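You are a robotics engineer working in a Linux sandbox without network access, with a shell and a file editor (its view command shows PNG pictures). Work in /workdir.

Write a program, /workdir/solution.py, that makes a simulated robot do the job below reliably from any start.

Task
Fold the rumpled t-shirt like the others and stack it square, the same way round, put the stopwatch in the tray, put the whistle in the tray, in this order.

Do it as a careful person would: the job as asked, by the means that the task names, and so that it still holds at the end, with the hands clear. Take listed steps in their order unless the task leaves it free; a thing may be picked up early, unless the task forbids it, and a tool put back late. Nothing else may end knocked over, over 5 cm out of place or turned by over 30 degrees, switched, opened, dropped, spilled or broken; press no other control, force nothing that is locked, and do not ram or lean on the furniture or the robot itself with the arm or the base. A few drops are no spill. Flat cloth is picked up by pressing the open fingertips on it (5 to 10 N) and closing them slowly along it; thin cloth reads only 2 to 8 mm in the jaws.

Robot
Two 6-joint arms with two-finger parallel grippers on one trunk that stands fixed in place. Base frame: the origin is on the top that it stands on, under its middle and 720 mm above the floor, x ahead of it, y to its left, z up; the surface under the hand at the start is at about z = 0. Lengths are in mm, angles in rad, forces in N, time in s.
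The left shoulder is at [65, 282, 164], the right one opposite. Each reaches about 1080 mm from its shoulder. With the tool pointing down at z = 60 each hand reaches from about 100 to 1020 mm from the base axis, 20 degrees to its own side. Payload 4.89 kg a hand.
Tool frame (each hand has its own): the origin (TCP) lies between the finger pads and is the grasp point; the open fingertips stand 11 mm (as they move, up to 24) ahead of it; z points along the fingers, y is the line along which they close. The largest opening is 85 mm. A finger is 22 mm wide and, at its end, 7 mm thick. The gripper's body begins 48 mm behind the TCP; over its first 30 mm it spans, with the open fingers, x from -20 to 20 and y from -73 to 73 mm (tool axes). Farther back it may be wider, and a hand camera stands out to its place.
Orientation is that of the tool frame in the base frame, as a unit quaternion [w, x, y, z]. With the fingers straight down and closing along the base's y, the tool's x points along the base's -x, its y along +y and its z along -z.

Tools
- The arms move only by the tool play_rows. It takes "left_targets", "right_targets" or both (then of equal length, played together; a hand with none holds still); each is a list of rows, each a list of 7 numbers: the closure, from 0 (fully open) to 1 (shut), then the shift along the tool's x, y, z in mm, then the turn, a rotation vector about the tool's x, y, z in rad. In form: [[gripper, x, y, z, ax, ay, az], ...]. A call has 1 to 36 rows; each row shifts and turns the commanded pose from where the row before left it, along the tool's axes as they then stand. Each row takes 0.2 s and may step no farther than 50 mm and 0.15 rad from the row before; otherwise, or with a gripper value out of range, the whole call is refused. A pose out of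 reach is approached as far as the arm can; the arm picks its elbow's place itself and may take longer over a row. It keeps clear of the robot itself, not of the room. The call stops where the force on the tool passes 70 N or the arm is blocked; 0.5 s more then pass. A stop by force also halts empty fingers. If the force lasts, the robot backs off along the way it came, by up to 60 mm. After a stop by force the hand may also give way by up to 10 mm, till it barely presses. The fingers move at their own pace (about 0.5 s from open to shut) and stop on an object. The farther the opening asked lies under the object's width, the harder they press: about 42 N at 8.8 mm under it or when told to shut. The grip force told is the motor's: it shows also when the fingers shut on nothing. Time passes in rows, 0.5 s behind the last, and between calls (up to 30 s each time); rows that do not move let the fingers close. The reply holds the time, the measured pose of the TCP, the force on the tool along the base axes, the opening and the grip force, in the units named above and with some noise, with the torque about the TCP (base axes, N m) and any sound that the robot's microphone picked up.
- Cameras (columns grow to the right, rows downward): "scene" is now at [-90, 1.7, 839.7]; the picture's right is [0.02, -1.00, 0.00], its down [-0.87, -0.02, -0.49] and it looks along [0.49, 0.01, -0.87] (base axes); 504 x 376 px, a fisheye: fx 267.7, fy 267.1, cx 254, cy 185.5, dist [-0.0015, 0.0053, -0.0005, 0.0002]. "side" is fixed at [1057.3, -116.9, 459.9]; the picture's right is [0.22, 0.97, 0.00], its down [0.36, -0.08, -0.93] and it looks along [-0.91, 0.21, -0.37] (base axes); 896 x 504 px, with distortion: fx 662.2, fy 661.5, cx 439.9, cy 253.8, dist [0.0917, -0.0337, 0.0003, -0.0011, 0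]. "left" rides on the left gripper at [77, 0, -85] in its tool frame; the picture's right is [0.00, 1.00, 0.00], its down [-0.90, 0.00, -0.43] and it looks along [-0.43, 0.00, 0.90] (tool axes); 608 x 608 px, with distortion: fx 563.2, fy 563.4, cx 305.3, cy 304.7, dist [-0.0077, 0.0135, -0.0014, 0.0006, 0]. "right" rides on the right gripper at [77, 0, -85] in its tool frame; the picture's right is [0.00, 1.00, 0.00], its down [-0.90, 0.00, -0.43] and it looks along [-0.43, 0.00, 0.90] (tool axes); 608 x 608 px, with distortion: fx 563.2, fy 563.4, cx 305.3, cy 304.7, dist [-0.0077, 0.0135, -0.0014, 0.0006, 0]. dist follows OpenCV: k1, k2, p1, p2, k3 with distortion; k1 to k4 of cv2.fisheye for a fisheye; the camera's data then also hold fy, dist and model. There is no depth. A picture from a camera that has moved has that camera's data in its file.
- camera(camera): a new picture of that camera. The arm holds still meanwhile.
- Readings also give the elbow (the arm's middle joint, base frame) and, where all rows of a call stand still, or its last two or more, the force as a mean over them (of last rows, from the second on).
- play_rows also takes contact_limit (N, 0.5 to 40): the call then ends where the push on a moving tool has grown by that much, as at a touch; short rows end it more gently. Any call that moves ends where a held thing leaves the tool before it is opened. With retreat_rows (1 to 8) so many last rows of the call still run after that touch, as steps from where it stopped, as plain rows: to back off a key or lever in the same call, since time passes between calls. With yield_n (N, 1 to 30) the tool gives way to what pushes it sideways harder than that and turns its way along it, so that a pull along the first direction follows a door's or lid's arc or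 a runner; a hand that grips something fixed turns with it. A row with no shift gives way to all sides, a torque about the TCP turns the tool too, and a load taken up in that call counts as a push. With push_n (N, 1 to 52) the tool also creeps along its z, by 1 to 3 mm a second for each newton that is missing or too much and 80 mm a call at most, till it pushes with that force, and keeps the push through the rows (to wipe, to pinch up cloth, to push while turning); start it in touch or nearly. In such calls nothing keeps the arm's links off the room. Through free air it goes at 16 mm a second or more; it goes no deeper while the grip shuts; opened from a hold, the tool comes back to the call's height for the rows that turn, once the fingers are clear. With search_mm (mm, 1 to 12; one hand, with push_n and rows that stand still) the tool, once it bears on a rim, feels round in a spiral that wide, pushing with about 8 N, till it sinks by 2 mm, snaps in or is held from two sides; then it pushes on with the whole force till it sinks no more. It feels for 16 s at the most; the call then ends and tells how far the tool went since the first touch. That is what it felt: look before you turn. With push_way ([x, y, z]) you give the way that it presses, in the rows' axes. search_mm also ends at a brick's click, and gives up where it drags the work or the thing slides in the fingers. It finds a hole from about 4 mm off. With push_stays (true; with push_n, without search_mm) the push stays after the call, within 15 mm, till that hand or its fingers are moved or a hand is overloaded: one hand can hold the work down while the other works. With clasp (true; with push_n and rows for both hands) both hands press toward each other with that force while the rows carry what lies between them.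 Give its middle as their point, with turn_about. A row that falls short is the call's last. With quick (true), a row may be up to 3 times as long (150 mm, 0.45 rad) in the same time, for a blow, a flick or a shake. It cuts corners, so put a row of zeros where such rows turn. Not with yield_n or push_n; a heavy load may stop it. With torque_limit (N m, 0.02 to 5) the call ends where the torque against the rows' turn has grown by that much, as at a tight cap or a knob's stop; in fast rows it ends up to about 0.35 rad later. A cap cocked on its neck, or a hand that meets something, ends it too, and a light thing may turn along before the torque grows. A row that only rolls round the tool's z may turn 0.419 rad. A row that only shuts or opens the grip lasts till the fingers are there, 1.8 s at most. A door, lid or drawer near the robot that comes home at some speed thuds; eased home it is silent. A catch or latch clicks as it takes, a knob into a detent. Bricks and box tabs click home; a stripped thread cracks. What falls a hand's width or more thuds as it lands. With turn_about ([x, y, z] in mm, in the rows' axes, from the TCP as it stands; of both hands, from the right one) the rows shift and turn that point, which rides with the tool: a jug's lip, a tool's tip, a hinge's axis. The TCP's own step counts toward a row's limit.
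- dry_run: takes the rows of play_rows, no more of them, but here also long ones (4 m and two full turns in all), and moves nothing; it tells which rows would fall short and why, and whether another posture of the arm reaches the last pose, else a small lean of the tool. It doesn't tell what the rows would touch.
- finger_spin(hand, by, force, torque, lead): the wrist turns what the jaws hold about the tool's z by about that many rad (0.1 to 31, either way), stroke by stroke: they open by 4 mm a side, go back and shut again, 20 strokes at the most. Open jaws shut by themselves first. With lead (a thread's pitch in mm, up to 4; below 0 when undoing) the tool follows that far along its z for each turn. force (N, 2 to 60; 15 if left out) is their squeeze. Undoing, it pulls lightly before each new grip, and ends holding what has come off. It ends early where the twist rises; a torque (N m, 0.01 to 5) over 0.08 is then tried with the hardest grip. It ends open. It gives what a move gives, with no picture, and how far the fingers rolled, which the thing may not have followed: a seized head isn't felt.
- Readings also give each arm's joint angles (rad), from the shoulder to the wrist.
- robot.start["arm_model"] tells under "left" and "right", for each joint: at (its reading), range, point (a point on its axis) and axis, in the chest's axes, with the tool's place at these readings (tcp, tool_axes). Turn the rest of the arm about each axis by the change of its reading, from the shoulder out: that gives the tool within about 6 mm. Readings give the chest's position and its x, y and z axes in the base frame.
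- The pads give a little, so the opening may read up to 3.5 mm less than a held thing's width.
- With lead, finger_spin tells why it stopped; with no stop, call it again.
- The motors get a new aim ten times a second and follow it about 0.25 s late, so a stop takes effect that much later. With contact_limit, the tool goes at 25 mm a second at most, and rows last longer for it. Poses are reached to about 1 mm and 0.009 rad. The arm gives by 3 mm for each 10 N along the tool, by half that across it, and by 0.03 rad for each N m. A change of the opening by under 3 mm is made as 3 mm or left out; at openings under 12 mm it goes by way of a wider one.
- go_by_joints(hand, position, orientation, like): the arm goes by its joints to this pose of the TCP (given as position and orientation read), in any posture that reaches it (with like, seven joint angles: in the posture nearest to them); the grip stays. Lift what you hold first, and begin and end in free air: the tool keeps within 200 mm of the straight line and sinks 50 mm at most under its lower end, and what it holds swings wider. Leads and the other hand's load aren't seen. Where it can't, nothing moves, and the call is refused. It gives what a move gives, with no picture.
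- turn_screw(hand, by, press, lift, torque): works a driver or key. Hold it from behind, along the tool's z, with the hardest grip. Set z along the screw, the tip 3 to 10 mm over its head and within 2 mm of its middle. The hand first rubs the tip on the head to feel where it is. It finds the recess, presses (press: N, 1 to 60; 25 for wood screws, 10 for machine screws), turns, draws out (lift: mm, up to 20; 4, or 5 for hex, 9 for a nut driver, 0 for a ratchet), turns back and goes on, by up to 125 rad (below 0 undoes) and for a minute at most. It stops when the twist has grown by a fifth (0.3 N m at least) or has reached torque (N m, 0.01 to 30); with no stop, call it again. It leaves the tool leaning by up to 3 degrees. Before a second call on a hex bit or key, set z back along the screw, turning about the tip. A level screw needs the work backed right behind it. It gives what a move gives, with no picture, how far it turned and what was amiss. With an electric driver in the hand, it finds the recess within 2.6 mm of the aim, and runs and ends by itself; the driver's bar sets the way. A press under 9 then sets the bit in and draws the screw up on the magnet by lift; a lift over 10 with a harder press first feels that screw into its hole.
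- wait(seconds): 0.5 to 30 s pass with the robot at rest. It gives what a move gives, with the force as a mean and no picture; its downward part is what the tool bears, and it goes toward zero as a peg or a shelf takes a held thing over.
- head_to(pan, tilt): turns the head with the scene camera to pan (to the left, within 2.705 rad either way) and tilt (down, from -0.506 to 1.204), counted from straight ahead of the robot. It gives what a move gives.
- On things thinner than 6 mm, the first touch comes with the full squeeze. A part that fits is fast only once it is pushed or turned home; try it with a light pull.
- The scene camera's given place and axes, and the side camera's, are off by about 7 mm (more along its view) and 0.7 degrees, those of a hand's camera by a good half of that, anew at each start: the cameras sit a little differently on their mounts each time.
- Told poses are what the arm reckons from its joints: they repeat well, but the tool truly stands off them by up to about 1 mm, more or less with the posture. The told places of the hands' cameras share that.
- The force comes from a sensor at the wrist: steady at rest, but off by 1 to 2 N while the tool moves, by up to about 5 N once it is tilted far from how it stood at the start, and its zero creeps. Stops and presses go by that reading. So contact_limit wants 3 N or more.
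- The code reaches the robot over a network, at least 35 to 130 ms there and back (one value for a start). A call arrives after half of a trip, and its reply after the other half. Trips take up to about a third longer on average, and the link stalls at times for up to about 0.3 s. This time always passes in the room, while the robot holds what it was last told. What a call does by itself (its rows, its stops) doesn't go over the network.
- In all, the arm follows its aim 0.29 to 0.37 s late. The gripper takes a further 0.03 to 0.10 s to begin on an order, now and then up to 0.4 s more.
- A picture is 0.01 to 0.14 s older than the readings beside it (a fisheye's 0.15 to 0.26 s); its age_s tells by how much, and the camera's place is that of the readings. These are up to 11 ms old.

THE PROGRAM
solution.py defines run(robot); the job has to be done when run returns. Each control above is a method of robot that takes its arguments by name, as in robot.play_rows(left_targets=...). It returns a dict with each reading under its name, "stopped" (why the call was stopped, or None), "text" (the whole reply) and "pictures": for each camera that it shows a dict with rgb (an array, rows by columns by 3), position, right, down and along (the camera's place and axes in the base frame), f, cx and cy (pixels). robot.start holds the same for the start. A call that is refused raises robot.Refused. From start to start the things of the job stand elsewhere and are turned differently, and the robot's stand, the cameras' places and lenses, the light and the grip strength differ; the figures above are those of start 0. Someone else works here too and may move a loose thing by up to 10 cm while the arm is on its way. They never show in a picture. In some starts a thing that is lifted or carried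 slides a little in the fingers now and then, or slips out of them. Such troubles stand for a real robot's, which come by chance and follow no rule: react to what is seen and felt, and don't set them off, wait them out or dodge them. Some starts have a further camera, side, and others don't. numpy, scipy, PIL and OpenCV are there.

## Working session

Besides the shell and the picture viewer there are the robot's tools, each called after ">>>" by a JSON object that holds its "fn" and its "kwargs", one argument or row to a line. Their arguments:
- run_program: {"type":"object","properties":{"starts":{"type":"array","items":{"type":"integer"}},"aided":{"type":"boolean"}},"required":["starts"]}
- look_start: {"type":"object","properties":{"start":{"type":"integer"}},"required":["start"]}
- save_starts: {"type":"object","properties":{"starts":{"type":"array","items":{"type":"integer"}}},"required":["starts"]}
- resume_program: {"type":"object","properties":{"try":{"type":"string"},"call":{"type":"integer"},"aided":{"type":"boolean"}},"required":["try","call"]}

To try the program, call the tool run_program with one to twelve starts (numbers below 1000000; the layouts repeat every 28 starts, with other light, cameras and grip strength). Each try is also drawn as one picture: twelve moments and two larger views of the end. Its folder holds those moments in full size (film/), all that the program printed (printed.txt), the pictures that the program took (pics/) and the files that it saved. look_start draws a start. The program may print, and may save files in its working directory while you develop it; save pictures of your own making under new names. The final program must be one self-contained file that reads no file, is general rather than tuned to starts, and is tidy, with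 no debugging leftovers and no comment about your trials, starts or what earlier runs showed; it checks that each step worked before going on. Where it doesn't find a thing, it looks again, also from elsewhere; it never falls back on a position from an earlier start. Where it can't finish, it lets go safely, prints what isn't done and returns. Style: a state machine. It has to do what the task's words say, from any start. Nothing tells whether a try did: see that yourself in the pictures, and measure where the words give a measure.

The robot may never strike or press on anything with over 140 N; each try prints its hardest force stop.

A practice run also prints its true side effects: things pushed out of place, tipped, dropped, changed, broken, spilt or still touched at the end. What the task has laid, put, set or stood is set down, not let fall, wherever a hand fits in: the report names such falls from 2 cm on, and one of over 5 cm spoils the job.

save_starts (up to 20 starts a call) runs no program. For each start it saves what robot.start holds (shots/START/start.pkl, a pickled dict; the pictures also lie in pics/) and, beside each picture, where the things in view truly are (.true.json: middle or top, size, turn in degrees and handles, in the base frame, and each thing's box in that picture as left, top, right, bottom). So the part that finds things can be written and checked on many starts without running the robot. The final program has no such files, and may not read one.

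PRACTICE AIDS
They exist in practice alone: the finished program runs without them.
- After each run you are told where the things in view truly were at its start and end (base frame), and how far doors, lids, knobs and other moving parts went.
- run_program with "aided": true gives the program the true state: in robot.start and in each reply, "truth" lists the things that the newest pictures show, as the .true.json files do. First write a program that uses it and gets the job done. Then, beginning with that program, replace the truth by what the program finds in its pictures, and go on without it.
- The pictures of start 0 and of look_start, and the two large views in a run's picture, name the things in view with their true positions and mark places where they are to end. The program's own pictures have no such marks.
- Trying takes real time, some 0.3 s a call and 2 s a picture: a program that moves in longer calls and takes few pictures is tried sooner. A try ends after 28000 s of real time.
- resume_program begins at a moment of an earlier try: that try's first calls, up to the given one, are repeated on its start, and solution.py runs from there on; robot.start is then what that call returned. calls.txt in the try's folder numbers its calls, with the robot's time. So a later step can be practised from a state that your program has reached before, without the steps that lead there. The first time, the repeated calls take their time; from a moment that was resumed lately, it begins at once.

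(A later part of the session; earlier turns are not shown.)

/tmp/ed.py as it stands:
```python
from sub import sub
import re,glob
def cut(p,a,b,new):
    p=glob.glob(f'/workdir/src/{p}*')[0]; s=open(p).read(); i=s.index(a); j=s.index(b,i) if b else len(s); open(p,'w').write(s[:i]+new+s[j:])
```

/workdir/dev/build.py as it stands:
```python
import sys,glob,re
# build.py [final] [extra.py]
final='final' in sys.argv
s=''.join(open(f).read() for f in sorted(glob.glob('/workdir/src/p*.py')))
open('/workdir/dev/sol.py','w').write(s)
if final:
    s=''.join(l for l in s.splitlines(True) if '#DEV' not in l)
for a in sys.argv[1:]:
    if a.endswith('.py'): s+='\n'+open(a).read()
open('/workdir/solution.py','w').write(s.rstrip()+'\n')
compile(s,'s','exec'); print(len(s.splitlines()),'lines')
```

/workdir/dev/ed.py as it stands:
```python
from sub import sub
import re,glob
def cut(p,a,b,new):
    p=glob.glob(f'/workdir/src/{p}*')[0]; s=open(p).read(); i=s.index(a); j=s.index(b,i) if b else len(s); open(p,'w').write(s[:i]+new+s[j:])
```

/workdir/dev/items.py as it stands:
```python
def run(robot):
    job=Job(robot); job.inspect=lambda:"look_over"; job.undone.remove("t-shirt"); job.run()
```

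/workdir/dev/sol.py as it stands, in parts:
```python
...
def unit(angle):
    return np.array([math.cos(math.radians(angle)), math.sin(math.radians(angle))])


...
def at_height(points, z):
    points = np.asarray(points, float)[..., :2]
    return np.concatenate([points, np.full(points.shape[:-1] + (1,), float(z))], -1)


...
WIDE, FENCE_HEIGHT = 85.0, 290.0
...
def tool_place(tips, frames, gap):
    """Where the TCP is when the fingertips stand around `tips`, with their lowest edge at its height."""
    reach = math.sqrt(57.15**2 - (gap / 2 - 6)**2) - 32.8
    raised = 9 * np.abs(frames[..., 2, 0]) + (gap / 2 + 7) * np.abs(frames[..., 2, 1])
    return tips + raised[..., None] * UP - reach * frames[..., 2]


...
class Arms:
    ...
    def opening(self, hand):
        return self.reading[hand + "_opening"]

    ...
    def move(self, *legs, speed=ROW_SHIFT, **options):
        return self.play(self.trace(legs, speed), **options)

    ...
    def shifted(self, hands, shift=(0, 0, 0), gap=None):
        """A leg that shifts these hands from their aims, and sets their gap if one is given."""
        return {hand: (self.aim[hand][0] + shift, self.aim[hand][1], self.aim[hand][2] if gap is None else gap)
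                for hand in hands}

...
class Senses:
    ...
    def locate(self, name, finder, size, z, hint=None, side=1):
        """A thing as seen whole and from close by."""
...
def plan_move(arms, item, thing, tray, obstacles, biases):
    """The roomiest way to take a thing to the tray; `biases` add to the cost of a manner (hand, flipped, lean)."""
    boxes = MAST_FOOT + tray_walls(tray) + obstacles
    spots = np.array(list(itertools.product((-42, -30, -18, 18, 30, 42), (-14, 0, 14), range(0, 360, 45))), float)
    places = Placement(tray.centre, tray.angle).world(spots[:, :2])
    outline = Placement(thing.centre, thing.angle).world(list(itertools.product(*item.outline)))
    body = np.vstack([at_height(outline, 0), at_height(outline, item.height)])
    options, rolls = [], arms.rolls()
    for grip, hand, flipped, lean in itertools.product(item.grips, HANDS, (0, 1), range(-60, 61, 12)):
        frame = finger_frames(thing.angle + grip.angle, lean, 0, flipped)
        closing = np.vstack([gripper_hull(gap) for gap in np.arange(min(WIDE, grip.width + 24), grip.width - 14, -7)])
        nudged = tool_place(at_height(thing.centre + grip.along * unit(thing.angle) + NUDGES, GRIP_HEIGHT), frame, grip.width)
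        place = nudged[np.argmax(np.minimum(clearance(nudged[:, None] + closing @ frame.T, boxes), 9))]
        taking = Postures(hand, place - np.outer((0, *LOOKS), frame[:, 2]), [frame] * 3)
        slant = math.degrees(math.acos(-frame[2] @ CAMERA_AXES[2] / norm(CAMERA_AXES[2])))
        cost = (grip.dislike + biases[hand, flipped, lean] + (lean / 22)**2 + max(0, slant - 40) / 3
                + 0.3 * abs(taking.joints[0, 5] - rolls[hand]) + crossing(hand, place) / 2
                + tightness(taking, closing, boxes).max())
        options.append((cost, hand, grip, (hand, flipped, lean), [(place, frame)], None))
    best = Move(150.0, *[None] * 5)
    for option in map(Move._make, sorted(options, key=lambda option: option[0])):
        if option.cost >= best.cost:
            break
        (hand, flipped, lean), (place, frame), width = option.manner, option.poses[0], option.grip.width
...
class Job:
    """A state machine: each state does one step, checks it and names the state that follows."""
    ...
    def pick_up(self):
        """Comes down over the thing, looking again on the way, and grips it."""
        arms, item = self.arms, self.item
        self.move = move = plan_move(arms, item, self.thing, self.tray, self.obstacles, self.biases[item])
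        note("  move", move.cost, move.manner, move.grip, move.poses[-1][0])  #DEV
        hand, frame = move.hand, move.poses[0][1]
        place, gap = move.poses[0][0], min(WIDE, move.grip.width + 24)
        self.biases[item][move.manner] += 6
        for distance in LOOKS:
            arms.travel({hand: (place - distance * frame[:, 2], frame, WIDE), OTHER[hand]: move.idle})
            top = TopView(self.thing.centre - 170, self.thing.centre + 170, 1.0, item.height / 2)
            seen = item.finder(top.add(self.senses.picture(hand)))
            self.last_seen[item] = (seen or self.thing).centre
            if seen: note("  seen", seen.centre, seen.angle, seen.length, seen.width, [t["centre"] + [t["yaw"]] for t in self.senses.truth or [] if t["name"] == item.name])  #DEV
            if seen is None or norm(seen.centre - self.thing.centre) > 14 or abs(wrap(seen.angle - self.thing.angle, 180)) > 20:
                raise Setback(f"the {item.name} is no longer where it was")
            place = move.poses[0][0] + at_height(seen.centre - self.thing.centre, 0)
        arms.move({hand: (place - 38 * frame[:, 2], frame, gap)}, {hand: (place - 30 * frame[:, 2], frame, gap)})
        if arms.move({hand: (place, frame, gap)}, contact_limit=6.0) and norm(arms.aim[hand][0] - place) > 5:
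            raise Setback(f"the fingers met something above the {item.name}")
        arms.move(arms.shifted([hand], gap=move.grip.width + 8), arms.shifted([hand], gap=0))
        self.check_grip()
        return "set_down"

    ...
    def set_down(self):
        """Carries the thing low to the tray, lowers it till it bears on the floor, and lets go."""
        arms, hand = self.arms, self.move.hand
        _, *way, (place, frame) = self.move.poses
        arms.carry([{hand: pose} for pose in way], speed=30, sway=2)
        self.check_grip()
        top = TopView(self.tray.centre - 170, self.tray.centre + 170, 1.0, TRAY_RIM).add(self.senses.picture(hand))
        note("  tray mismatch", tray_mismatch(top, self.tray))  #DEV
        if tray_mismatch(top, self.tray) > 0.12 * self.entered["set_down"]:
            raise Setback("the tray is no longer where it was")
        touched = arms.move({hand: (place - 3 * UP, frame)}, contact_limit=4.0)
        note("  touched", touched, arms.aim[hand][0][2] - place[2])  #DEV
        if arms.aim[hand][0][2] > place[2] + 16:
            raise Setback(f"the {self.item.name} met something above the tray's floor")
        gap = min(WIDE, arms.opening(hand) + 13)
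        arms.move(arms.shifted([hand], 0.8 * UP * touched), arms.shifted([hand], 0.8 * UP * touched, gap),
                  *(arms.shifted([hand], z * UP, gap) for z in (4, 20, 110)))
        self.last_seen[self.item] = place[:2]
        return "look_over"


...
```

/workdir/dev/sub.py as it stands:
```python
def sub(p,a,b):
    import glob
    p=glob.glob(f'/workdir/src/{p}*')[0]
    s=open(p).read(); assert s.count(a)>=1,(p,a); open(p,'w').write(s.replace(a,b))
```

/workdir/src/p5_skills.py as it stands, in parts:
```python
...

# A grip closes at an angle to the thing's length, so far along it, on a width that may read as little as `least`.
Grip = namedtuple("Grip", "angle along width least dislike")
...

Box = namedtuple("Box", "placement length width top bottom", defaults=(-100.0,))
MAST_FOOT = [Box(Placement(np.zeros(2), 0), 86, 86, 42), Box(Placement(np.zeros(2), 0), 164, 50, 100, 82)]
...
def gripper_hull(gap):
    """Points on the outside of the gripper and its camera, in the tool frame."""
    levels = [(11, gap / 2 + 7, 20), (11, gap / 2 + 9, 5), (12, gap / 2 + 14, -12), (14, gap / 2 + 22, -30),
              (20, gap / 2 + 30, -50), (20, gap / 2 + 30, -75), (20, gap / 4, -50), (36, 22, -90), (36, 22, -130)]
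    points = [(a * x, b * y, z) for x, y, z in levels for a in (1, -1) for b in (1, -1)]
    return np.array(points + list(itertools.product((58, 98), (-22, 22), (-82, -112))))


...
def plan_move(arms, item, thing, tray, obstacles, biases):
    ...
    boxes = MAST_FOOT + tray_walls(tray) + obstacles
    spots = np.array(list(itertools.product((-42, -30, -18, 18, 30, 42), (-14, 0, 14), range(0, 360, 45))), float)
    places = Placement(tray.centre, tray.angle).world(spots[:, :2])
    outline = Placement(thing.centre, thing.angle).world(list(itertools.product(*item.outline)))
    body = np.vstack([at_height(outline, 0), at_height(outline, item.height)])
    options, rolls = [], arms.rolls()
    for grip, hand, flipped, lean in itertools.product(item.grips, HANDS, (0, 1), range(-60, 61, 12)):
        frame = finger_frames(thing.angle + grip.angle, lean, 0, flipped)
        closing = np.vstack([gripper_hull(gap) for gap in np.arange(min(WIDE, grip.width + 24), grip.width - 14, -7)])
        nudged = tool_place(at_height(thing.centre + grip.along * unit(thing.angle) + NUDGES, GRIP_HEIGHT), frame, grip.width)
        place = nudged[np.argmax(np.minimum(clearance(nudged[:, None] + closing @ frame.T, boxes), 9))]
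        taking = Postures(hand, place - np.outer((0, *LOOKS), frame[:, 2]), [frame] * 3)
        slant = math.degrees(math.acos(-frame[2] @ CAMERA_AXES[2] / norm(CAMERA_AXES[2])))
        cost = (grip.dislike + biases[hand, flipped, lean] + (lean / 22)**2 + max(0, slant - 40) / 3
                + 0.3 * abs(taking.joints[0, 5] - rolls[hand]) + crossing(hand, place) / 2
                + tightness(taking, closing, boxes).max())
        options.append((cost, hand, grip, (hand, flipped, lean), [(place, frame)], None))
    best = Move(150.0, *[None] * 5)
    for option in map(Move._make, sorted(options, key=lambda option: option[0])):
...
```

>>> {"fn": "resume_program", "kwargs": {
  "try": "038_start257",
  "call": 121,
  "aided": true
}}

```text
start 257: the program ran to its end; ended at 346 s after 73 calls; force stops 0; side effects: match tray was pushed out of place; picture: runs/040_start257/film.png
truly, at the start (base frame, mm): rumpled team t-shirt middle [355.0, -300.0, 26.0], its own corners (two of the hem, then the upper outer ends) [[404.0, -267.0, 6.0], [388.0, -318.0, 2.0], [339.0, -269.0, 1.0], [385.0, -443.0, 7.0]], the middle of its top edge [323.0, -346.0, 2.0], 20% lying open; stopwatch middle [248.0, 47.0, 10.0], turned 105.0 degrees; match tray top [208.0, 265.0, 4.0], turned 180.0 degrees; whistle middle [189.0, 383.0, 9.0], turned 165.0 degrees; folded team t-shirt middle [527.0, 107.0, 31.0], turned 88.0 degrees; folded team t-shirt middle [518.0, 106.0, 10.0], turned 85.0 degrees; tray middle [208.0, 265.0, 15.0], turned 180.0 degrees
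truly, at the end (base frame, mm): rumpled team t-shirt middle [537.0, 107.0, 52.0], its own corners (two of the hem, then the upper outer ends) [[420.0, 70.0, 44.0], [429.0, 135.0, 43.0], [507.0, 71.0, 42.0], [518.0, 110.0, 62.0]], the middle of its top edge [414.0, 108.0, 46.0], 28% lying open; stopwatch middle [97.0, 289.0, 14.0], turned 16.0 degrees; match tray top [117.0, 253.0, 4.0], turned 107.0 degrees; whistle middle [178.0, 299.0, 9.0], turned 103.0 degrees; folded team t-shirt middle [527.0, 107.0, 31.0], turned 88.0 degrees; folded team t-shirt middle [518.0, 106.0, 10.0], turned 85.0 degrees
Setback in survey: the shirt wasn't found
Setback in survey: the shirt wasn't found
Setback in survey: the shirt wasn't found
Not done: the stopwatch isn't in the tray
Not done: the whistle isn't in the tray
```

```bash
cd /workdir && cat > dev/items2.py <<'E'
def run(robot):
    job=Job(robot)
    def survey():
        job.pile = job.senses.locate("pile", find_pile, 300, 30); job.side=-1
        return "look_over"
    job.survey=survey; job.undone.remove("t-shirt"); job.run()
E
python3 dev/build.py dev/items2.py
```

```text
1721 lines
```

>>> {"fn": "resume_program", "kwargs": {
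  "try": "038_start257",
  "call": 99,
  "aided": true
}}

```text
start 257: the program ran to its end; ended at 514 s after 125 calls; force stops 0; side effects: none; picture: runs/041_start257/film.png
truly, at the start (base frame, mm): rumpled team t-shirt middle [355.0, -300.0, 26.0], its own corners (two of the hem, then the upper outer ends) [[404.0, -267.0, 6.0], [388.0, -318.0, 2.0], [339.0, -269.0, 1.0], [385.0, -443.0, 7.0]], the middle of its top edge [323.0, -346.0, 2.0], 20% lying open; stopwatch middle [248.0, 47.0, 10.0], turned 105.0 degrees; match tray top [208.0, 265.0, 4.0], turned 180.0 degrees; whistle middle [189.0, 383.0, 9.0], turned 165.0 degrees; folded team t-shirt middle [527.0, 107.0, 31.0], turned 88.0 degrees; folded team t-shirt middle [518.0, 106.0, 10.0], turned 85.0 degrees; tray middle [208.0, 265.0, 15.0], turned 180.0 degrees
truly, at the end (base frame, mm): rumpled team t-shirt middle [537.0, 107.0, 52.0], its own corners (two of the hem, then the upper outer ends) [[420.0, 70.0, 44.0], [429.0, 135.0, 43.0], [507.0, 71.0, 42.0], [518.0, 110.0, 62.0]], the middle of its top edge [414.0, 108.0, 46.0], 28% lying open; stopwatch middle [250.0, 284.0, 14.0], turned 95.0 degrees; match tray top [204.0, 300.0, 4.0], turned -171.0 degrees; whistle middle [189.0, 383.0, 9.0], turned 165.0 degrees; folded team t-shirt middle [527.0, 107.0, 31.0], turned 88.0 degrees; folded team t-shirt middle [518.0, 106.0, 10.0], turned 85.0 degrees; tray middle [204.0, 300.0, 15.0], turned -171.0 degrees
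Setback in pick_up: the whistle is no longer where it was
Setback in pick_up: an arm fell short
Setback in pick_up: the whistle is no longer where it was
Setback in pick_up: an arm fell short
Setback in pick_up: an arm fell short
Setback in pick_up: the whistle is no longer where it was
Setback in pick_up: the whistle is no longer where it was
Setback in pick_up: the fingers met something above the whistle
Setback in pick_up: the whistle is no longer where it was
Setback in pick_up: the whistle is no longer where it was
Setback in pick_up: an arm fell short
Setback in pick_up: an arm fell short
Not done: the whistle isn't in the tray
```

>>> {"fn": "resume_program", "kwargs": {
  "try": "038_start257",
  "call": 121,
  "aided": true
}}

```text
start 257: the program ran to its end; ended at 299 s after 31 calls; force stops 0; side effects: match tray was pushed out of place; picture: runs/042_start257/film.png
truly, at the start (base frame, mm): rumpled team t-shirt middle [355.0, -300.0, 26.0], its own corners (two of the hem, then the upper outer ends) [[404.0, -267.0, 6.0], [388.0, -318.0, 2.0], [339.0, -269.0, 1.0], [385.0, -443.0, 7.0]], the middle of its top edge [323.0, -346.0, 2.0], 20% lying open; stopwatch middle [248.0, 47.0, 10.0], turned 105.0 degrees; match tray top [208.0, 265.0, 4.0], turned 180.0 degrees; whistle middle [189.0, 383.0, 9.0], turned 165.0 degrees; folded team t-shirt middle [527.0, 107.0, 31.0], turned 88.0 degrees; folded team t-shirt middle [518.0, 106.0, 10.0], turned 85.0 degrees; tray middle [208.0, 265.0, 15.0], turned 180.0 degrees
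truly, at the end (base frame, mm): rumpled team t-shirt middle [537.0, 107.0, 52.0], its own corners (two of the hem, then the upper outer ends) [[420.0, 70.0, 44.0], [429.0, 135.0, 43.0], [507.0, 71.0, 42.0], [518.0, 110.0, 62.0]], the middle of its top edge [414.0, 108.0, 46.0], 28% lying open; stopwatch middle [97.0, 289.0, 14.0], turned 16.0 degrees; match tray top [117.0, 253.0, 4.0], turned 107.0 degrees; whistle middle [124.0, 228.0, 13.0], turned 4.0 degrees; folded team t-shirt middle [527.0, 107.0, 31.0], turned 88.0 degrees; folded team t-shirt middle [518.0, 106.0, 10.0], turned 85.0 degrees
```

```bash
cd /workdir && for r in 041 042; do sed -n '/STATE look_over/,$p' runs/${r}_start257/log.txt | grep -v picture | cut -c1-170 | head -40; done
```

```text
STATE look_over 212.0
  routes [-51.0, -83.0, -62.0, 15.0] 17
  rows 17 t 217.0 | l [528.0, 137.0, 336.0] [-0.7, -0.1, 0.6] 85.2 | r [207.0, 246.0, 256.0] [2.2, -1.0, 1.8] 84.9
  found tray [202.98, 298.73] 9.21 160.54 116.89
  inside [46.06, -26.41]
  rows 12 t 221.2 | l [247.0, 369.0, 160.0] [0.9, 0.7, -0.7] 85.2 | r [382.0, -65.0, 259.0] [0.6, -0.3, -0.1] 84.9
  found whistle [200.61, 382.17] 179.14 47.0 22.0
STATE pick_up 221.2
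  move 27.24 ('right', 0, -48) Grip(angle=0, along=12, width=47, least=40, dislike=8) [177.37, 294.58, 28.14]
  rows 31 t 231.5 | l [212.0, 118.0, 481.0] [1.5, -0.4, -1.2] 85.2 | r [181.0, 272.0, 111.0] [2.0, 0.4, 1.5] 84.9
  seen [180.4, 376.54] 3.91 46.35 25.25 [[189.0, 383.0, 9.0, 165.0]]
SETBACK the whistle is no longer where it was
  rows 5 t 233.5 | r [180.0, 198.0, 178.0] [2.0, -0.2, 1.0] 84.9
STATE look_over 233.5
  rows 9 t 236.3 | l [460.0, 157.0, 257.0] [0.8, -0.5, -0.8] 85.2 | r [195.0, 229.0, 252.0] [0.9, -0.3, 0.5] 84.9
  found tray [203.32, 298.35] 9.03 161.45 116.78
  inside [46.89, -26.82]
  routes [-14.0, -24.0, -46.0, -58.0, -59.0, 2.0] 17
  rows 17 t 241.4 | l [318.0, 201.0, 481.0] [0.5, -0.2, -1.1] 85.2 | r [212.0, 321.0, 153.0] [1.8, 0.4, 1.1] 84.9
  found whistle [198.24, 379.7] 179.56 47.0 23.0
STATE pick_up 241.4
  move 30.9 ('right', 0, -36) Grip(angle=0, along=12, width=47, least=40, dislike=8) [174.38, 293.75, 29.77]
  rows 4 t 246.6 | l [212.0, 118.0, 481.0] [1.6, -0.2, -0.7] 85.2 | r [186.0, 293.0, 131.0] [1.6, -0.3, 1.3] 84.9
  seen [198.04, 379.9] 178.83 46.56 21.93 [[189.0, 383.0, 9.0, 165.0]]
  routes [-9.0, -13.0, -5.0, -5.0, -117.0, -117.0, -6.0, -5.0, 0.0] 50
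  rows 50 t 254.9 | l [212.0, 118.0, 481.0] [1.0, -0.2, -0.2] 85.2 | r [618.0, -89.0, 166.0] [1.0, -1.8, 0.7] 84.9
  rows 50 t 258.5 | l [212.0, 118.0, 481.0] [1.4, 0.0, -0.7] 85.2 | r [189.0, 339.0, 69.0] [1.9, -0.4, 1.4] 84.9 right hand out of reach, approached as far as the arm can
  seen [197.82, 380.02] 179.7 48.0 23.0 [[189.0, 383.0, 9.0, 165.0]]
  rows 2 t 260.3 | r [189.0, 340.0, 68.0] [2.2, -0.4, 1.8] 70.7 right hand out of reach, approached as far as the arm can: row 1 (row 1: the arm would meet the robot's bo
  TROUBLE an arm fell short
SETBACK an arm fell short
  rows 5 t 262.1 | r [188.0, 282.0, 148.0] [2.0, -0.1, 1.2] 84.9
  rows 15 t 266.0 | l [513.0, 264.0, 257.0] [0.6, -0.5, 0.0] 85.2 | r [514.0, -264.0, 256.0] [0.9, 0.0, 0.2] 84.9
STATE look_over 266.0
  rows 13 t 269.6 | l [513.0, 264.0, 257.0] [0.4, -0.3, -0.3] 85.2 | r [243.0, 228.0, 249.0] [1.6, 0.4, 0.5] 84.9
  found tray [203.5, 297.99] 9.34 160.56 116.78
  inside [46.08, -26.48]
  routes [-100.0, -18.0, -73.0, -11.0, -30.0, 19.0] 18
  rows 18 t 274.8 | l [212.0, 117.0, 481.0] [0.9, -0.6, -0.3] 85.2 | r [226.0, 363.0, 129.0] [0.9, 0.5, -0.2] 84.9
  found whistle [199.44, 378.49] -179.91 47.0 22.0
STATE look_over 249.5
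  rows 10 t 253.0 | l [112.0, 224.0, 210.0] [0.9, -1.0, -1.2] 85.2 | r [538.0, -380.0, 257.0] [0.2, -0.1, 0.1] 84.9
  found tray [116.77, 251.42] 106.93 158.81 114.97
  inside [39.26, 9.24]
  rows 12 t 257.2 | l [538.0, 381.0, 258.0] [0.8, -0.8, -1.0] 85.2 | r [538.0, -380.0, 257.0] [0.3, -0.4, -0.1] 84.9
  rows 7 t 259.9 | l [380.0, 447.0, 477.0] [1.3, -0.8, -1.7] 85.2 | r [538.0, -380.0, 257.0] [0.3, -0.1, 0.1] 84.9
  rows 6 t 262.5 | l [370.0, 217.0, 390.0] [1.7, -0.6, -0.5] 85.2 | r [538.0, -380.0, 257.0] [0.5, -0.2, -0.1] 84.9
  rows 7 t 265.2 | l [192.0, 264.0, 130.0] [1.1, -0.7, -1.6] 85.2 | r [538.0, -380.0, 257.0] [0.4, -0.4, -0.2] 84.9
  found whistle [182.26, 285.57] 116.69 47.57 23.31
STATE pick_up 265.2
  move 30.94 ('right', 1, 24) Grip(angle=0, along=12, width=47, least=40, dislike=8) [128.06, 214.31, 30.4]
  rows 19 t 273.2 | l [212.0, 116.0, 482.0] [0.6, 0.0, -0.8] 85.2 | r [237.0, 327.0, 146.0] [-0.2, 1.3, -2.0] 84.9
  seen [183.39, 286.97] 122.32 46.84 23.31 [[178.0, 299.0, 9.0, 103.0]]
  rows 2 t 274.7 | l [212.0, 116.0, 482.0] [0.8, -0.1, -1.0] 85.2 | r [210.0, 314.0, 73.0] [-0.1, 0.6, -2.2] 84.9
  seen [181.86, 286.64] 118.03 47.08 23.07 [[178.0, 299.0, 9.0, 103.0]]
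  rows 2 t 276.0 | r [200.0, 310.0, 54.0] [-0.8, 1.0, -1.6] 70.7
  rows 1 t 278.0 | r [190.0, 304.0, 27.0] [-0.4, 1.2, -1.7] 70.7
  rows 2 t 280.2 | r [190.0, 304.0, 26.0] [-0.3, 1.5, -1.6] 45.9
STATE set_down 280.2
  rows 15 t 284.0 | r [128.0, 214.0, 75.0] [1.9, 1.1, 0.8] 45.9
  tray mismatch 0.0
  rows 1 t 287.0 | r [128.0, 214.0, 30.0] [0.4, -0.2, 2.4] 45.9
  TROUBLE stopped in row 1 (right hand): the force on the tool changed by as much as was asked; the commanded pose now lies on the row's line, as far along as the tool go
  touched True -0.2
  rows 6 t 289.1 | r [128.0, 214.0, 140.0] [1.2, -0.6, 0.2] 58.9
STATE look_over 289.1
  routes [-21.0, -24.0, -82.0, 1.0] 21
  rows 21 t 294.4 | l [383.0, 66.0, 258.0] [-0.2, -0.4, -0.6] 85.2 | r [109.0, 182.0, 253.0] [1.3, 0.1, 0.6] 84.9
  found tray [116.03, 251.76] 107.53 161.4 116.53
  inside [43.15, 19.63] [-23.21, 10.86]
  rows 14 t 298.8 | l [514.0, 265.0, 258.0] [0.4, -0.4, 0.0] 85.2 | r [509.0, -266.0, 257.0] [0.5, 0.5, 0.4] 84.9
```

```bash
cd /workdir && PYTHONPATH=dev:$PYTHONPATH python3 - <<'E'
from ed import *
cut('p5','# A grip closes at an angle','Box = namedtuple','''# A grip closes at an angle to the thing's length and so far along it, from a gap down to a width
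# that may read as little as `least`.
Grip = namedtuple("Grip", "angle along gap width least dislike")
Item = namedtuple("Item", "name finder outline height grips")
ITEMS = (Item("stopwatch", find_stopwatch, ((-33, 0, 33), (-23, 23)), 20.0,
              (Grip(90, 0, 70, 46, 38, 0), Grip(90, 0, 57, 46, 38, 5), Grip(0, 0, 85, 66, 57, 16))),
         Item("whistle", find_whistle, ((-11, 12, 35), (-11, 11)), 18.0,
              (Grip(80, 0, 46, 22, 5, 0), Grip(100, 0, 46, 22, 5, 0), Grip(80, 0, 32, 22, 5, 5),
               Grip(100, 0, 32, 22, 5, 5), Grip(0, 12, 70, 47, 40, 8))))
GRIP_HEIGHT, CARRY_HEIGHT, LOOKS = 3.0, 48.0, (130.0, 50.0)

# How a grip may be set off the thing's middle to keep off a wall, in shares of the play between gap and width.
NUDGES = np.array([(0, 0)] + [share * unit(way) for share in (0.13, 0.26) for way in range(0, 360, 30)])

''')
sub('p5','''        closing = np.vstack([gripper_hull(gap) for gap in np.arange(min(WIDE, grip.width + 24), grip.width - 14, -7)])
        nudged = tool_place(at_height(thing.centre + grip.along * unit(thing.angle) + NUDGES, GRIP_HEIGHT), frame, grip.width)
''','''        closing = np.vstack([gripper_hull(gap) for gap in range(grip.gap, grip.width - 14, -7)])
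        middles = thing.centre + grip.along * unit(thing.angle) + (grip.gap - grip.width) * NUDGES
        nudged = tool_place(at_height(middles, GRIP_HEIGHT), frame, grip.width)
''')
sub('p6','place, gap = move.poses[0][0], min(WIDE, move.grip.width + 24)','place, gap = move.poses[0][0], move.grip.gap')
sub('p6','gap = min(WIDE, arms.opening(hand) + 13)','gap = min(WIDE, arms.opening(hand) + 13)')
sub('p6','arms.shifted([hand], gap=move.grip.width + 8)','arms.shifted([hand], gap=move.grip.width + 6)')
E
python3 dev/build.py dev/items2.py; sed -n '/planning a small/,/^Box/p' src/p5_skills.py
```

```text
1726 lines
# ---------------------------------------------------------------- planning a small thing's move

# A grip closes at an angle to the thing's length and so far along it, from a gap down to a width
# that may read as little as `least`.
Grip = namedtuple("Grip", "angle along gap width least dislike")
Item = namedtuple("Item", "name finder outline height grips")
ITEMS = (Item("stopwatch", find_stopwatch, ((-33, 0, 33), (-23, 23)), 20.0,
              (Grip(90, 0, 70, 46, 38, 0), Grip(90, 0, 57, 46, 38, 5), Grip(0, 0, 85, 66, 57, 16))),
         Item("whistle", find_whistle, ((-11, 12, 35), (-11, 11)), 18.0,
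              (Grip(80, 0, 46, 22, 5, 0), Grip(100, 0, 46, 22, 5, 0), Grip(80, 0, 32, 22, 5, 5),
               Grip(100, 0, 32, 22, 5, 5), Grip(0, 12, 70, 47, 40, 8))))
GRIP_HEIGHT, CARRY_HEIGHT, LOOKS = 3.0, 48.0, (130.0, 50.0)

# How a grip may be set off the thing's middle to keep off a wall, in shares of the play between gap and width.
NUDGES = np.array([(0, 0)] + [share * unit(way) for share in (0.13, 0.26) for way in range(0, 360, 30)])

Box = namedtuple("Box", "placement length width top bottom", defaults=(-100.0,))
```

>>> {"fn": "resume_program", "kwargs": {
  "try": "038_start257",
  "call": 99,
  "aided": true
}}

```text
start 257: the program ran to its end; ended at 524 s after 125 calls; force stops 0; side effects: none; picture: runs/043_start257/film.png
truly, at the start (base frame, mm): rumpled team t-shirt middle [355.0, -300.0, 26.0], its own corners (two of the hem, then the upper outer ends) [[404.0, -267.0, 6.0], [388.0, -318.0, 2.0], [339.0, -269.0, 1.0], [385.0, -443.0, 7.0]], the middle of its top edge [323.0, -346.0, 2.0], 20% lying open; stopwatch middle [248.0, 47.0, 10.0], turned 105.0 degrees; match tray top [208.0, 265.0, 4.0], turned 180.0 degrees; whistle middle [189.0, 383.0, 9.0], turned 165.0 degrees; folded team t-shirt middle [527.0, 107.0, 31.0], turned 88.0 degrees; folded team t-shirt middle [518.0, 106.0, 10.0], turned 85.0 degrees; tray middle [208.0, 265.0, 15.0], turned 180.0 degrees
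truly, at the end (base frame, mm): rumpled team t-shirt middle [537.0, 107.0, 52.0], its own corners (two of the hem, then the upper outer ends) [[420.0, 70.0, 44.0], [429.0, 135.0, 43.0], [507.0, 71.0, 42.0], [518.0, 110.0, 62.0]], the middle of its top edge [414.0, 108.0, 46.0], 28% lying open; stopwatch middle [250.0, 279.0, 14.0], turned 95.0 degrees; match tray top [205.0, 291.0, 4.0], turned -171.0 degrees; whistle middle [178.0, 275.0, 13.0], turned 97.0 degrees; folded team t-shirt middle [527.0, 107.0, 31.0], turned 88.0 degrees; folded team t-shirt middle [518.0, 106.0, 10.0], turned 85.0 degrees; tray middle [205.0, 291.0, 15.0], turned -171.0 degrees
Setback in pick_up: an arm fell short
Setback in pick_up: the whistle is no longer where it was
Setback in pick_up: the fingers met something above the whistle
Setback in pick_up: an arm fell short
Setback in pick_up: the whistle is no longer where it was
Setback in pick_up: the whistle is no longer where it was
Setback in look_over: an arm fell short
Setback in pick_up: the whistle is no longer where it was
Setback in pick_up: the whistle is no longer where it was
Setback in pick_up: the whistle is no longer where it was
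Setback in pick_up: the fingers met something above the whistle
Setback in pick_up: the whistle is no longer where it was
```

```bash
cd /workdir && for r in 043; do sed -n '/STATE look_over/,$p' runs/${r}_start257/log.txt | grep -v picture | cut -c1-170 | head -40; done
```

```text
STATE look_over 212.0
  routes [-52.0, -83.0, -63.0, 15.0] 17
  rows 17 t 216.9 | l [526.0, 136.0, 334.0] [-0.7, 0.1, 0.0] 85.2 | r [207.0, 245.0, 256.0] [2.1, -1.2, 1.5] 85.2
  found tray [203.03, 298.45] 9.46 160.47 117.23
  inside [46.09, -26.45]
  rows 12 t 221.2 | l [244.0, 367.0, 160.0] [0.9, 0.7, -1.1] 85.2 | r [383.0, -64.0, 258.0] [0.3, -0.4, -0.4] 85.2
  found whistle [200.71, 382.29] 179.35 47.81 24.04
STATE pick_up 221.2
  move 27.51 ('right', 0, -36) Grip(angle=0, along=12, gap=70, width=47, least=40, dislike=8) [174.13, 293.63, 29.77]
  routes [-10.0, 1.0] 31
  rows 31 t 233.9 | l [212.0, 117.0, 480.0] [0.7, -0.3, -2.1] 85.2 | r [190.0, 295.0, 132.0] [1.7, -0.8, 1.7] 85.2
  seen [198.56, 380.29] 179.51 47.0 24.0 [[189.0, 383.0, 9.0, 165.0]]
  routes [-6.0, -10.0, -2.0] 16
  rows 16 t 238.1 | l [212.0, 117.0, 480.0] [0.6, -0.1, -2.0] 85.2 | r [189.0, 340.0, 66.0] [1.9, -0.5, 1.3] 84.9
  seen [198.05, 379.95] 179.89 46.84 23.07 [[189.0, 383.0, 9.0, 165.0]]
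  rows 2 t 239.9 | r [189.0, 341.0, 65.0] [1.5, -1.0, 1.4] 70.1 right hand out of reach, approached as far as the arm can: row 1 (row 1: the arm would meet the robot's bo
  TROUBLE an arm fell short
SETBACK an arm fell short
  rows 5 t 241.7 | r [188.0, 282.0, 146.0] [2.3, -0.8, 0.9] 85.2
  rows 15 t 245.6 | l [513.0, 263.0, 257.0] [0.4, 0.3, -0.8] 85.2 | r [514.0, -262.0, 259.0] [0.2, -0.6, -0.5] 84.9
STATE look_over 245.6
  rows 13 t 249.2 | l [513.0, 263.0, 257.0] [0.4, 0.1, -0.7] 85.2 | r [243.0, 229.0, 250.0] [1.6, 0.3, 0.1] 84.9
  found tray [203.29, 298.31] 9.35 160.79 116.84
  inside [46.26, -26.66]
  routes [-99.0, -18.0, -74.0, -11.0, -31.0, 18.0] 18
  rows 18 t 254.5 | l [211.0, 117.0, 481.0] [0.4, 0.5, -0.6] 85.2 | r [226.0, 364.0, 129.0] [0.7, 0.2, -0.2] 84.9
  found whistle [199.17, 378.54] 179.46 47.0 23.0
STATE pick_up 254.5
  move 27.41 ('right', 0, -48) Grip(angle=0, along=12, gap=70, width=47, least=40, dislike=8) [189.53, 296.04, 28.14]
  rows 8 t 260.3 | l [212.0, 117.0, 480.0] [0.5, 0.0, -0.5] 85.2 | r [186.0, 272.0, 111.0] [2.5, -0.3, 2.3] 84.9
  seen [181.21, 376.79] 2.92 46.35 25.5 [[189.0, 383.0, 9.0, 165.0]]
SETBACK the whistle is no longer where it was
  rows 6 t 262.5 | r [186.0, 199.0, 178.0] [2.0, 0.1, 1.1] 85.2
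STATE look_over 262.5
  rows 9 t 265.4 | l [460.0, 156.0, 257.0] [0.1, -0.1, -0.4] 85.2 | r [196.0, 230.0, 253.0] [1.0, -0.2, 0.4] 85.2
  found tray [203.21, 298.21] 9.11 161.38 116.66
  inside [46.66, -27.03]
  routes [-15.0, -24.0, -46.0, -58.0, -58.0, 3.0] 17
  rows 17 t 270.6 | l [318.0, 200.0, 481.0] [1.2, -0.2, -0.3] 85.2 | r [213.0, 321.0, 153.0] [1.7, 0.9, 0.0] 84.9
  found whistle [198.47, 380.05] -179.65 47.0 23.0
```

```bash
cd /workdir; sed -n '/STATE look_over/,$p' runs/043_start257/log.txt | grep "move \|seen \|SETBACK\|robot's" | sed 's/.*out of reach/OOR/' | cut -c1-170
```

```text
  move 27.51 ('right', 0, -36) Grip(angle=0, along=12, gap=70, width=47, least=40, dislike=8) [174.13, 293.63, 29.77]
  seen [198.56, 380.29] 179.51 47.0 24.0 [[189.0, 383.0, 9.0, 165.0]]
  seen [198.05, 379.95] 179.89 46.84 23.07 [[189.0, 383.0, 9.0, 165.0]]
OOR, approached as far as the arm can: row 1 (row 1: the arm would meet the robot's body; short by 10.0 mm and 0.0 rad)
SETBACK an arm fell short
  move 27.41 ('right', 0, -48) Grip(angle=0, along=12, gap=70, width=47, least=40, dislike=8) [189.53, 296.04, 28.14]
  seen [181.21, 376.79] 2.92 46.35 25.5 [[189.0, 383.0, 9.0, 165.0]]
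SETBACK the whistle is no longer where it was
  move 31.37 ('right', 0, -36) Grip(angle=0, along=12, gap=70, width=47, least=40, dislike=8) [174.27, 293.57, 29.77]
  seen [198.36, 380.47] 179.34 46.17 22.31 [[189.0, 383.0, 9.0, 165.0]]
  seen [198.21, 380.26] -179.55 48.0 23.0 [[189.0, 383.0, 9.0, 165.0]]
OOR, approached as far as the arm can: row 1 (row 1: the arm would meet the robot's body; short by 4.0 mm and 0.0 rad)
OOR, approached as far as the arm can: row 1 (row 1: the arm would meet the robot's body; short by 15.0 mm and 0.0 rad)
SETBACK the fingers met something above the whistle
  move 30.44 ('right', 0, -24) Grip(angle=0, along=12, gap=70, width=47, least=40, dislike=8) [181.87, 295.09, 30.4]
  seen [198.37, 379.07] 179.92 47.0 22.0 [[189.0, 383.0, 9.0, 165.0]]
OOR, approached as far as the arm can: row 16 (row 16: the arm would meet the robot's body; short by 4.0 mm and 0.0 rad)
  seen [198.08, 378.72] 179.96 47.0 23.0 [[189.0, 383.0, 9.0, 165.0]]
OOR, approached as far as the arm can: row 1 (row 1: the arm would meet the robot's body; short by 10.0 mm and 0.0 rad)
SETBACK an arm fell short
  move 31.85 ('left', 0, -48) Grip(angle=0, along=12, gap=70, width=47, least=40, dislike=8) [184.55, 298.1, 28.14]
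  seen [175.52, 377.56] -2.34 47.38 25.74 [[189.0, 383.0, 9.0, 165.0]]
SETBACK the whistle is no longer where it was
  move 32.53 ('right', 1, -36) Grip(angle=0, along=12, gap=70, width=47, least=40, dislike=8) [186.53, 295.41, 29.77]
  seen [199.57, 395.66] -163.59 49.72 19.02 [[189.0, 383.0, 9.0, 165.0]]
SETBACK the whistle is no longer where it was
SETBACK an arm fell short
  move 34.57 ('right', 0, -48) Grip(angle=0, along=12, gap=70, width=47, least=40, dislike=8) [190.18, 296.3, 28.14]
  seen [180.97, 376.77] 2.87 46.01 26.11 [[189.0, 383.0, 9.0, 165.0]]
SETBACK the whistle is no longer where it was
  move 37.11 ('right', 1, -24) Grip(angle=0, along=12, gap=70, width=47, least=40, dislike=8) [180.38, 288.37, 30.4]
  seen [174.04, 380.56] -0.19 48.18 23.52 [[189.0, 383.0, 9.0, 165.0]]
SETBACK the whistle is no longer where it was
  move 39.55 ('right', 1, -36) Grip(angle=0, along=12, gap=70, width=47, least=40, dislike=8) [186.56, 295.52, 29.77]
  seen [181.2, 391.33] 11.99 49.38 18.06 [[189.0, 383.0, 9.0, 165.0]]
SETBACK the whistle is no longer where it was
  move 38.08 ('left', 1, -24) Grip(angle=100, along=0, gap=32, width=22, least=5, dislike=5) [177.86, 270.01, 32.71]
  seen [193.16, 378.53] 179.72 62.69 23.91 [[189.0, 383.0, 9.0, 165.0]]
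  seen [188.97, 378.19] 179.79 69.87 23.77 [[189.0, 383.0, 9.0, 165.0]]
SETBACK the fingers met something above the whistle
  move 26.3 ('left', 1, -36) Grip(angle=100, along=0, gap=32, width=22, least=5, dislike=5) [177.21, 272.23, 31.81]
  seen [190.15, 378.31] -179.52 71.34 23.54 [[189.0, 383.0, 9.0, 165.0]]
  seen [183.69, 376.96] -179.62 83.96 25.32 [[189.0, 383.0, 9.0, 165.0]]
SETBACK the whistle is no longer where it was
  move 28.23 ('left', 1, -24) Grip(angle=80, along=0, gap=32, width=22, least=5, dislike=5) [178.83, 262.63, 32.71]
  seen [193.38, 381.12] 179.33 62.28 23.34 [[189.0, 383.0, 9.0, 165.0]]
  seen [190.81, 381.56] 178.87 69.0 24.0 [[189.0, 383.0, 9.0, 165.0]]
```

```bash
cd /workdir && PYTHONPATH=dev:$PYTHONPATH python3 - <<'E'
from ed import *
sub('p6','self.biases[item][move.manner] += 6','self.biases[item].update({move.manner: 6, move.grip: 2})')
sub('p5','(grip.dislike + biases[hand, flipped, lean] +','(grip.dislike + biases[grip] + biases[hand, flipped, lean] +')
sub('p5','`biases` add to the cost of a manner (hand, flipped, lean).','`biases` count against a grip or a manner (hand, flipped, lean).')
E
python3 dev/build.py dev/items.py
```

```text
1722 lines
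```

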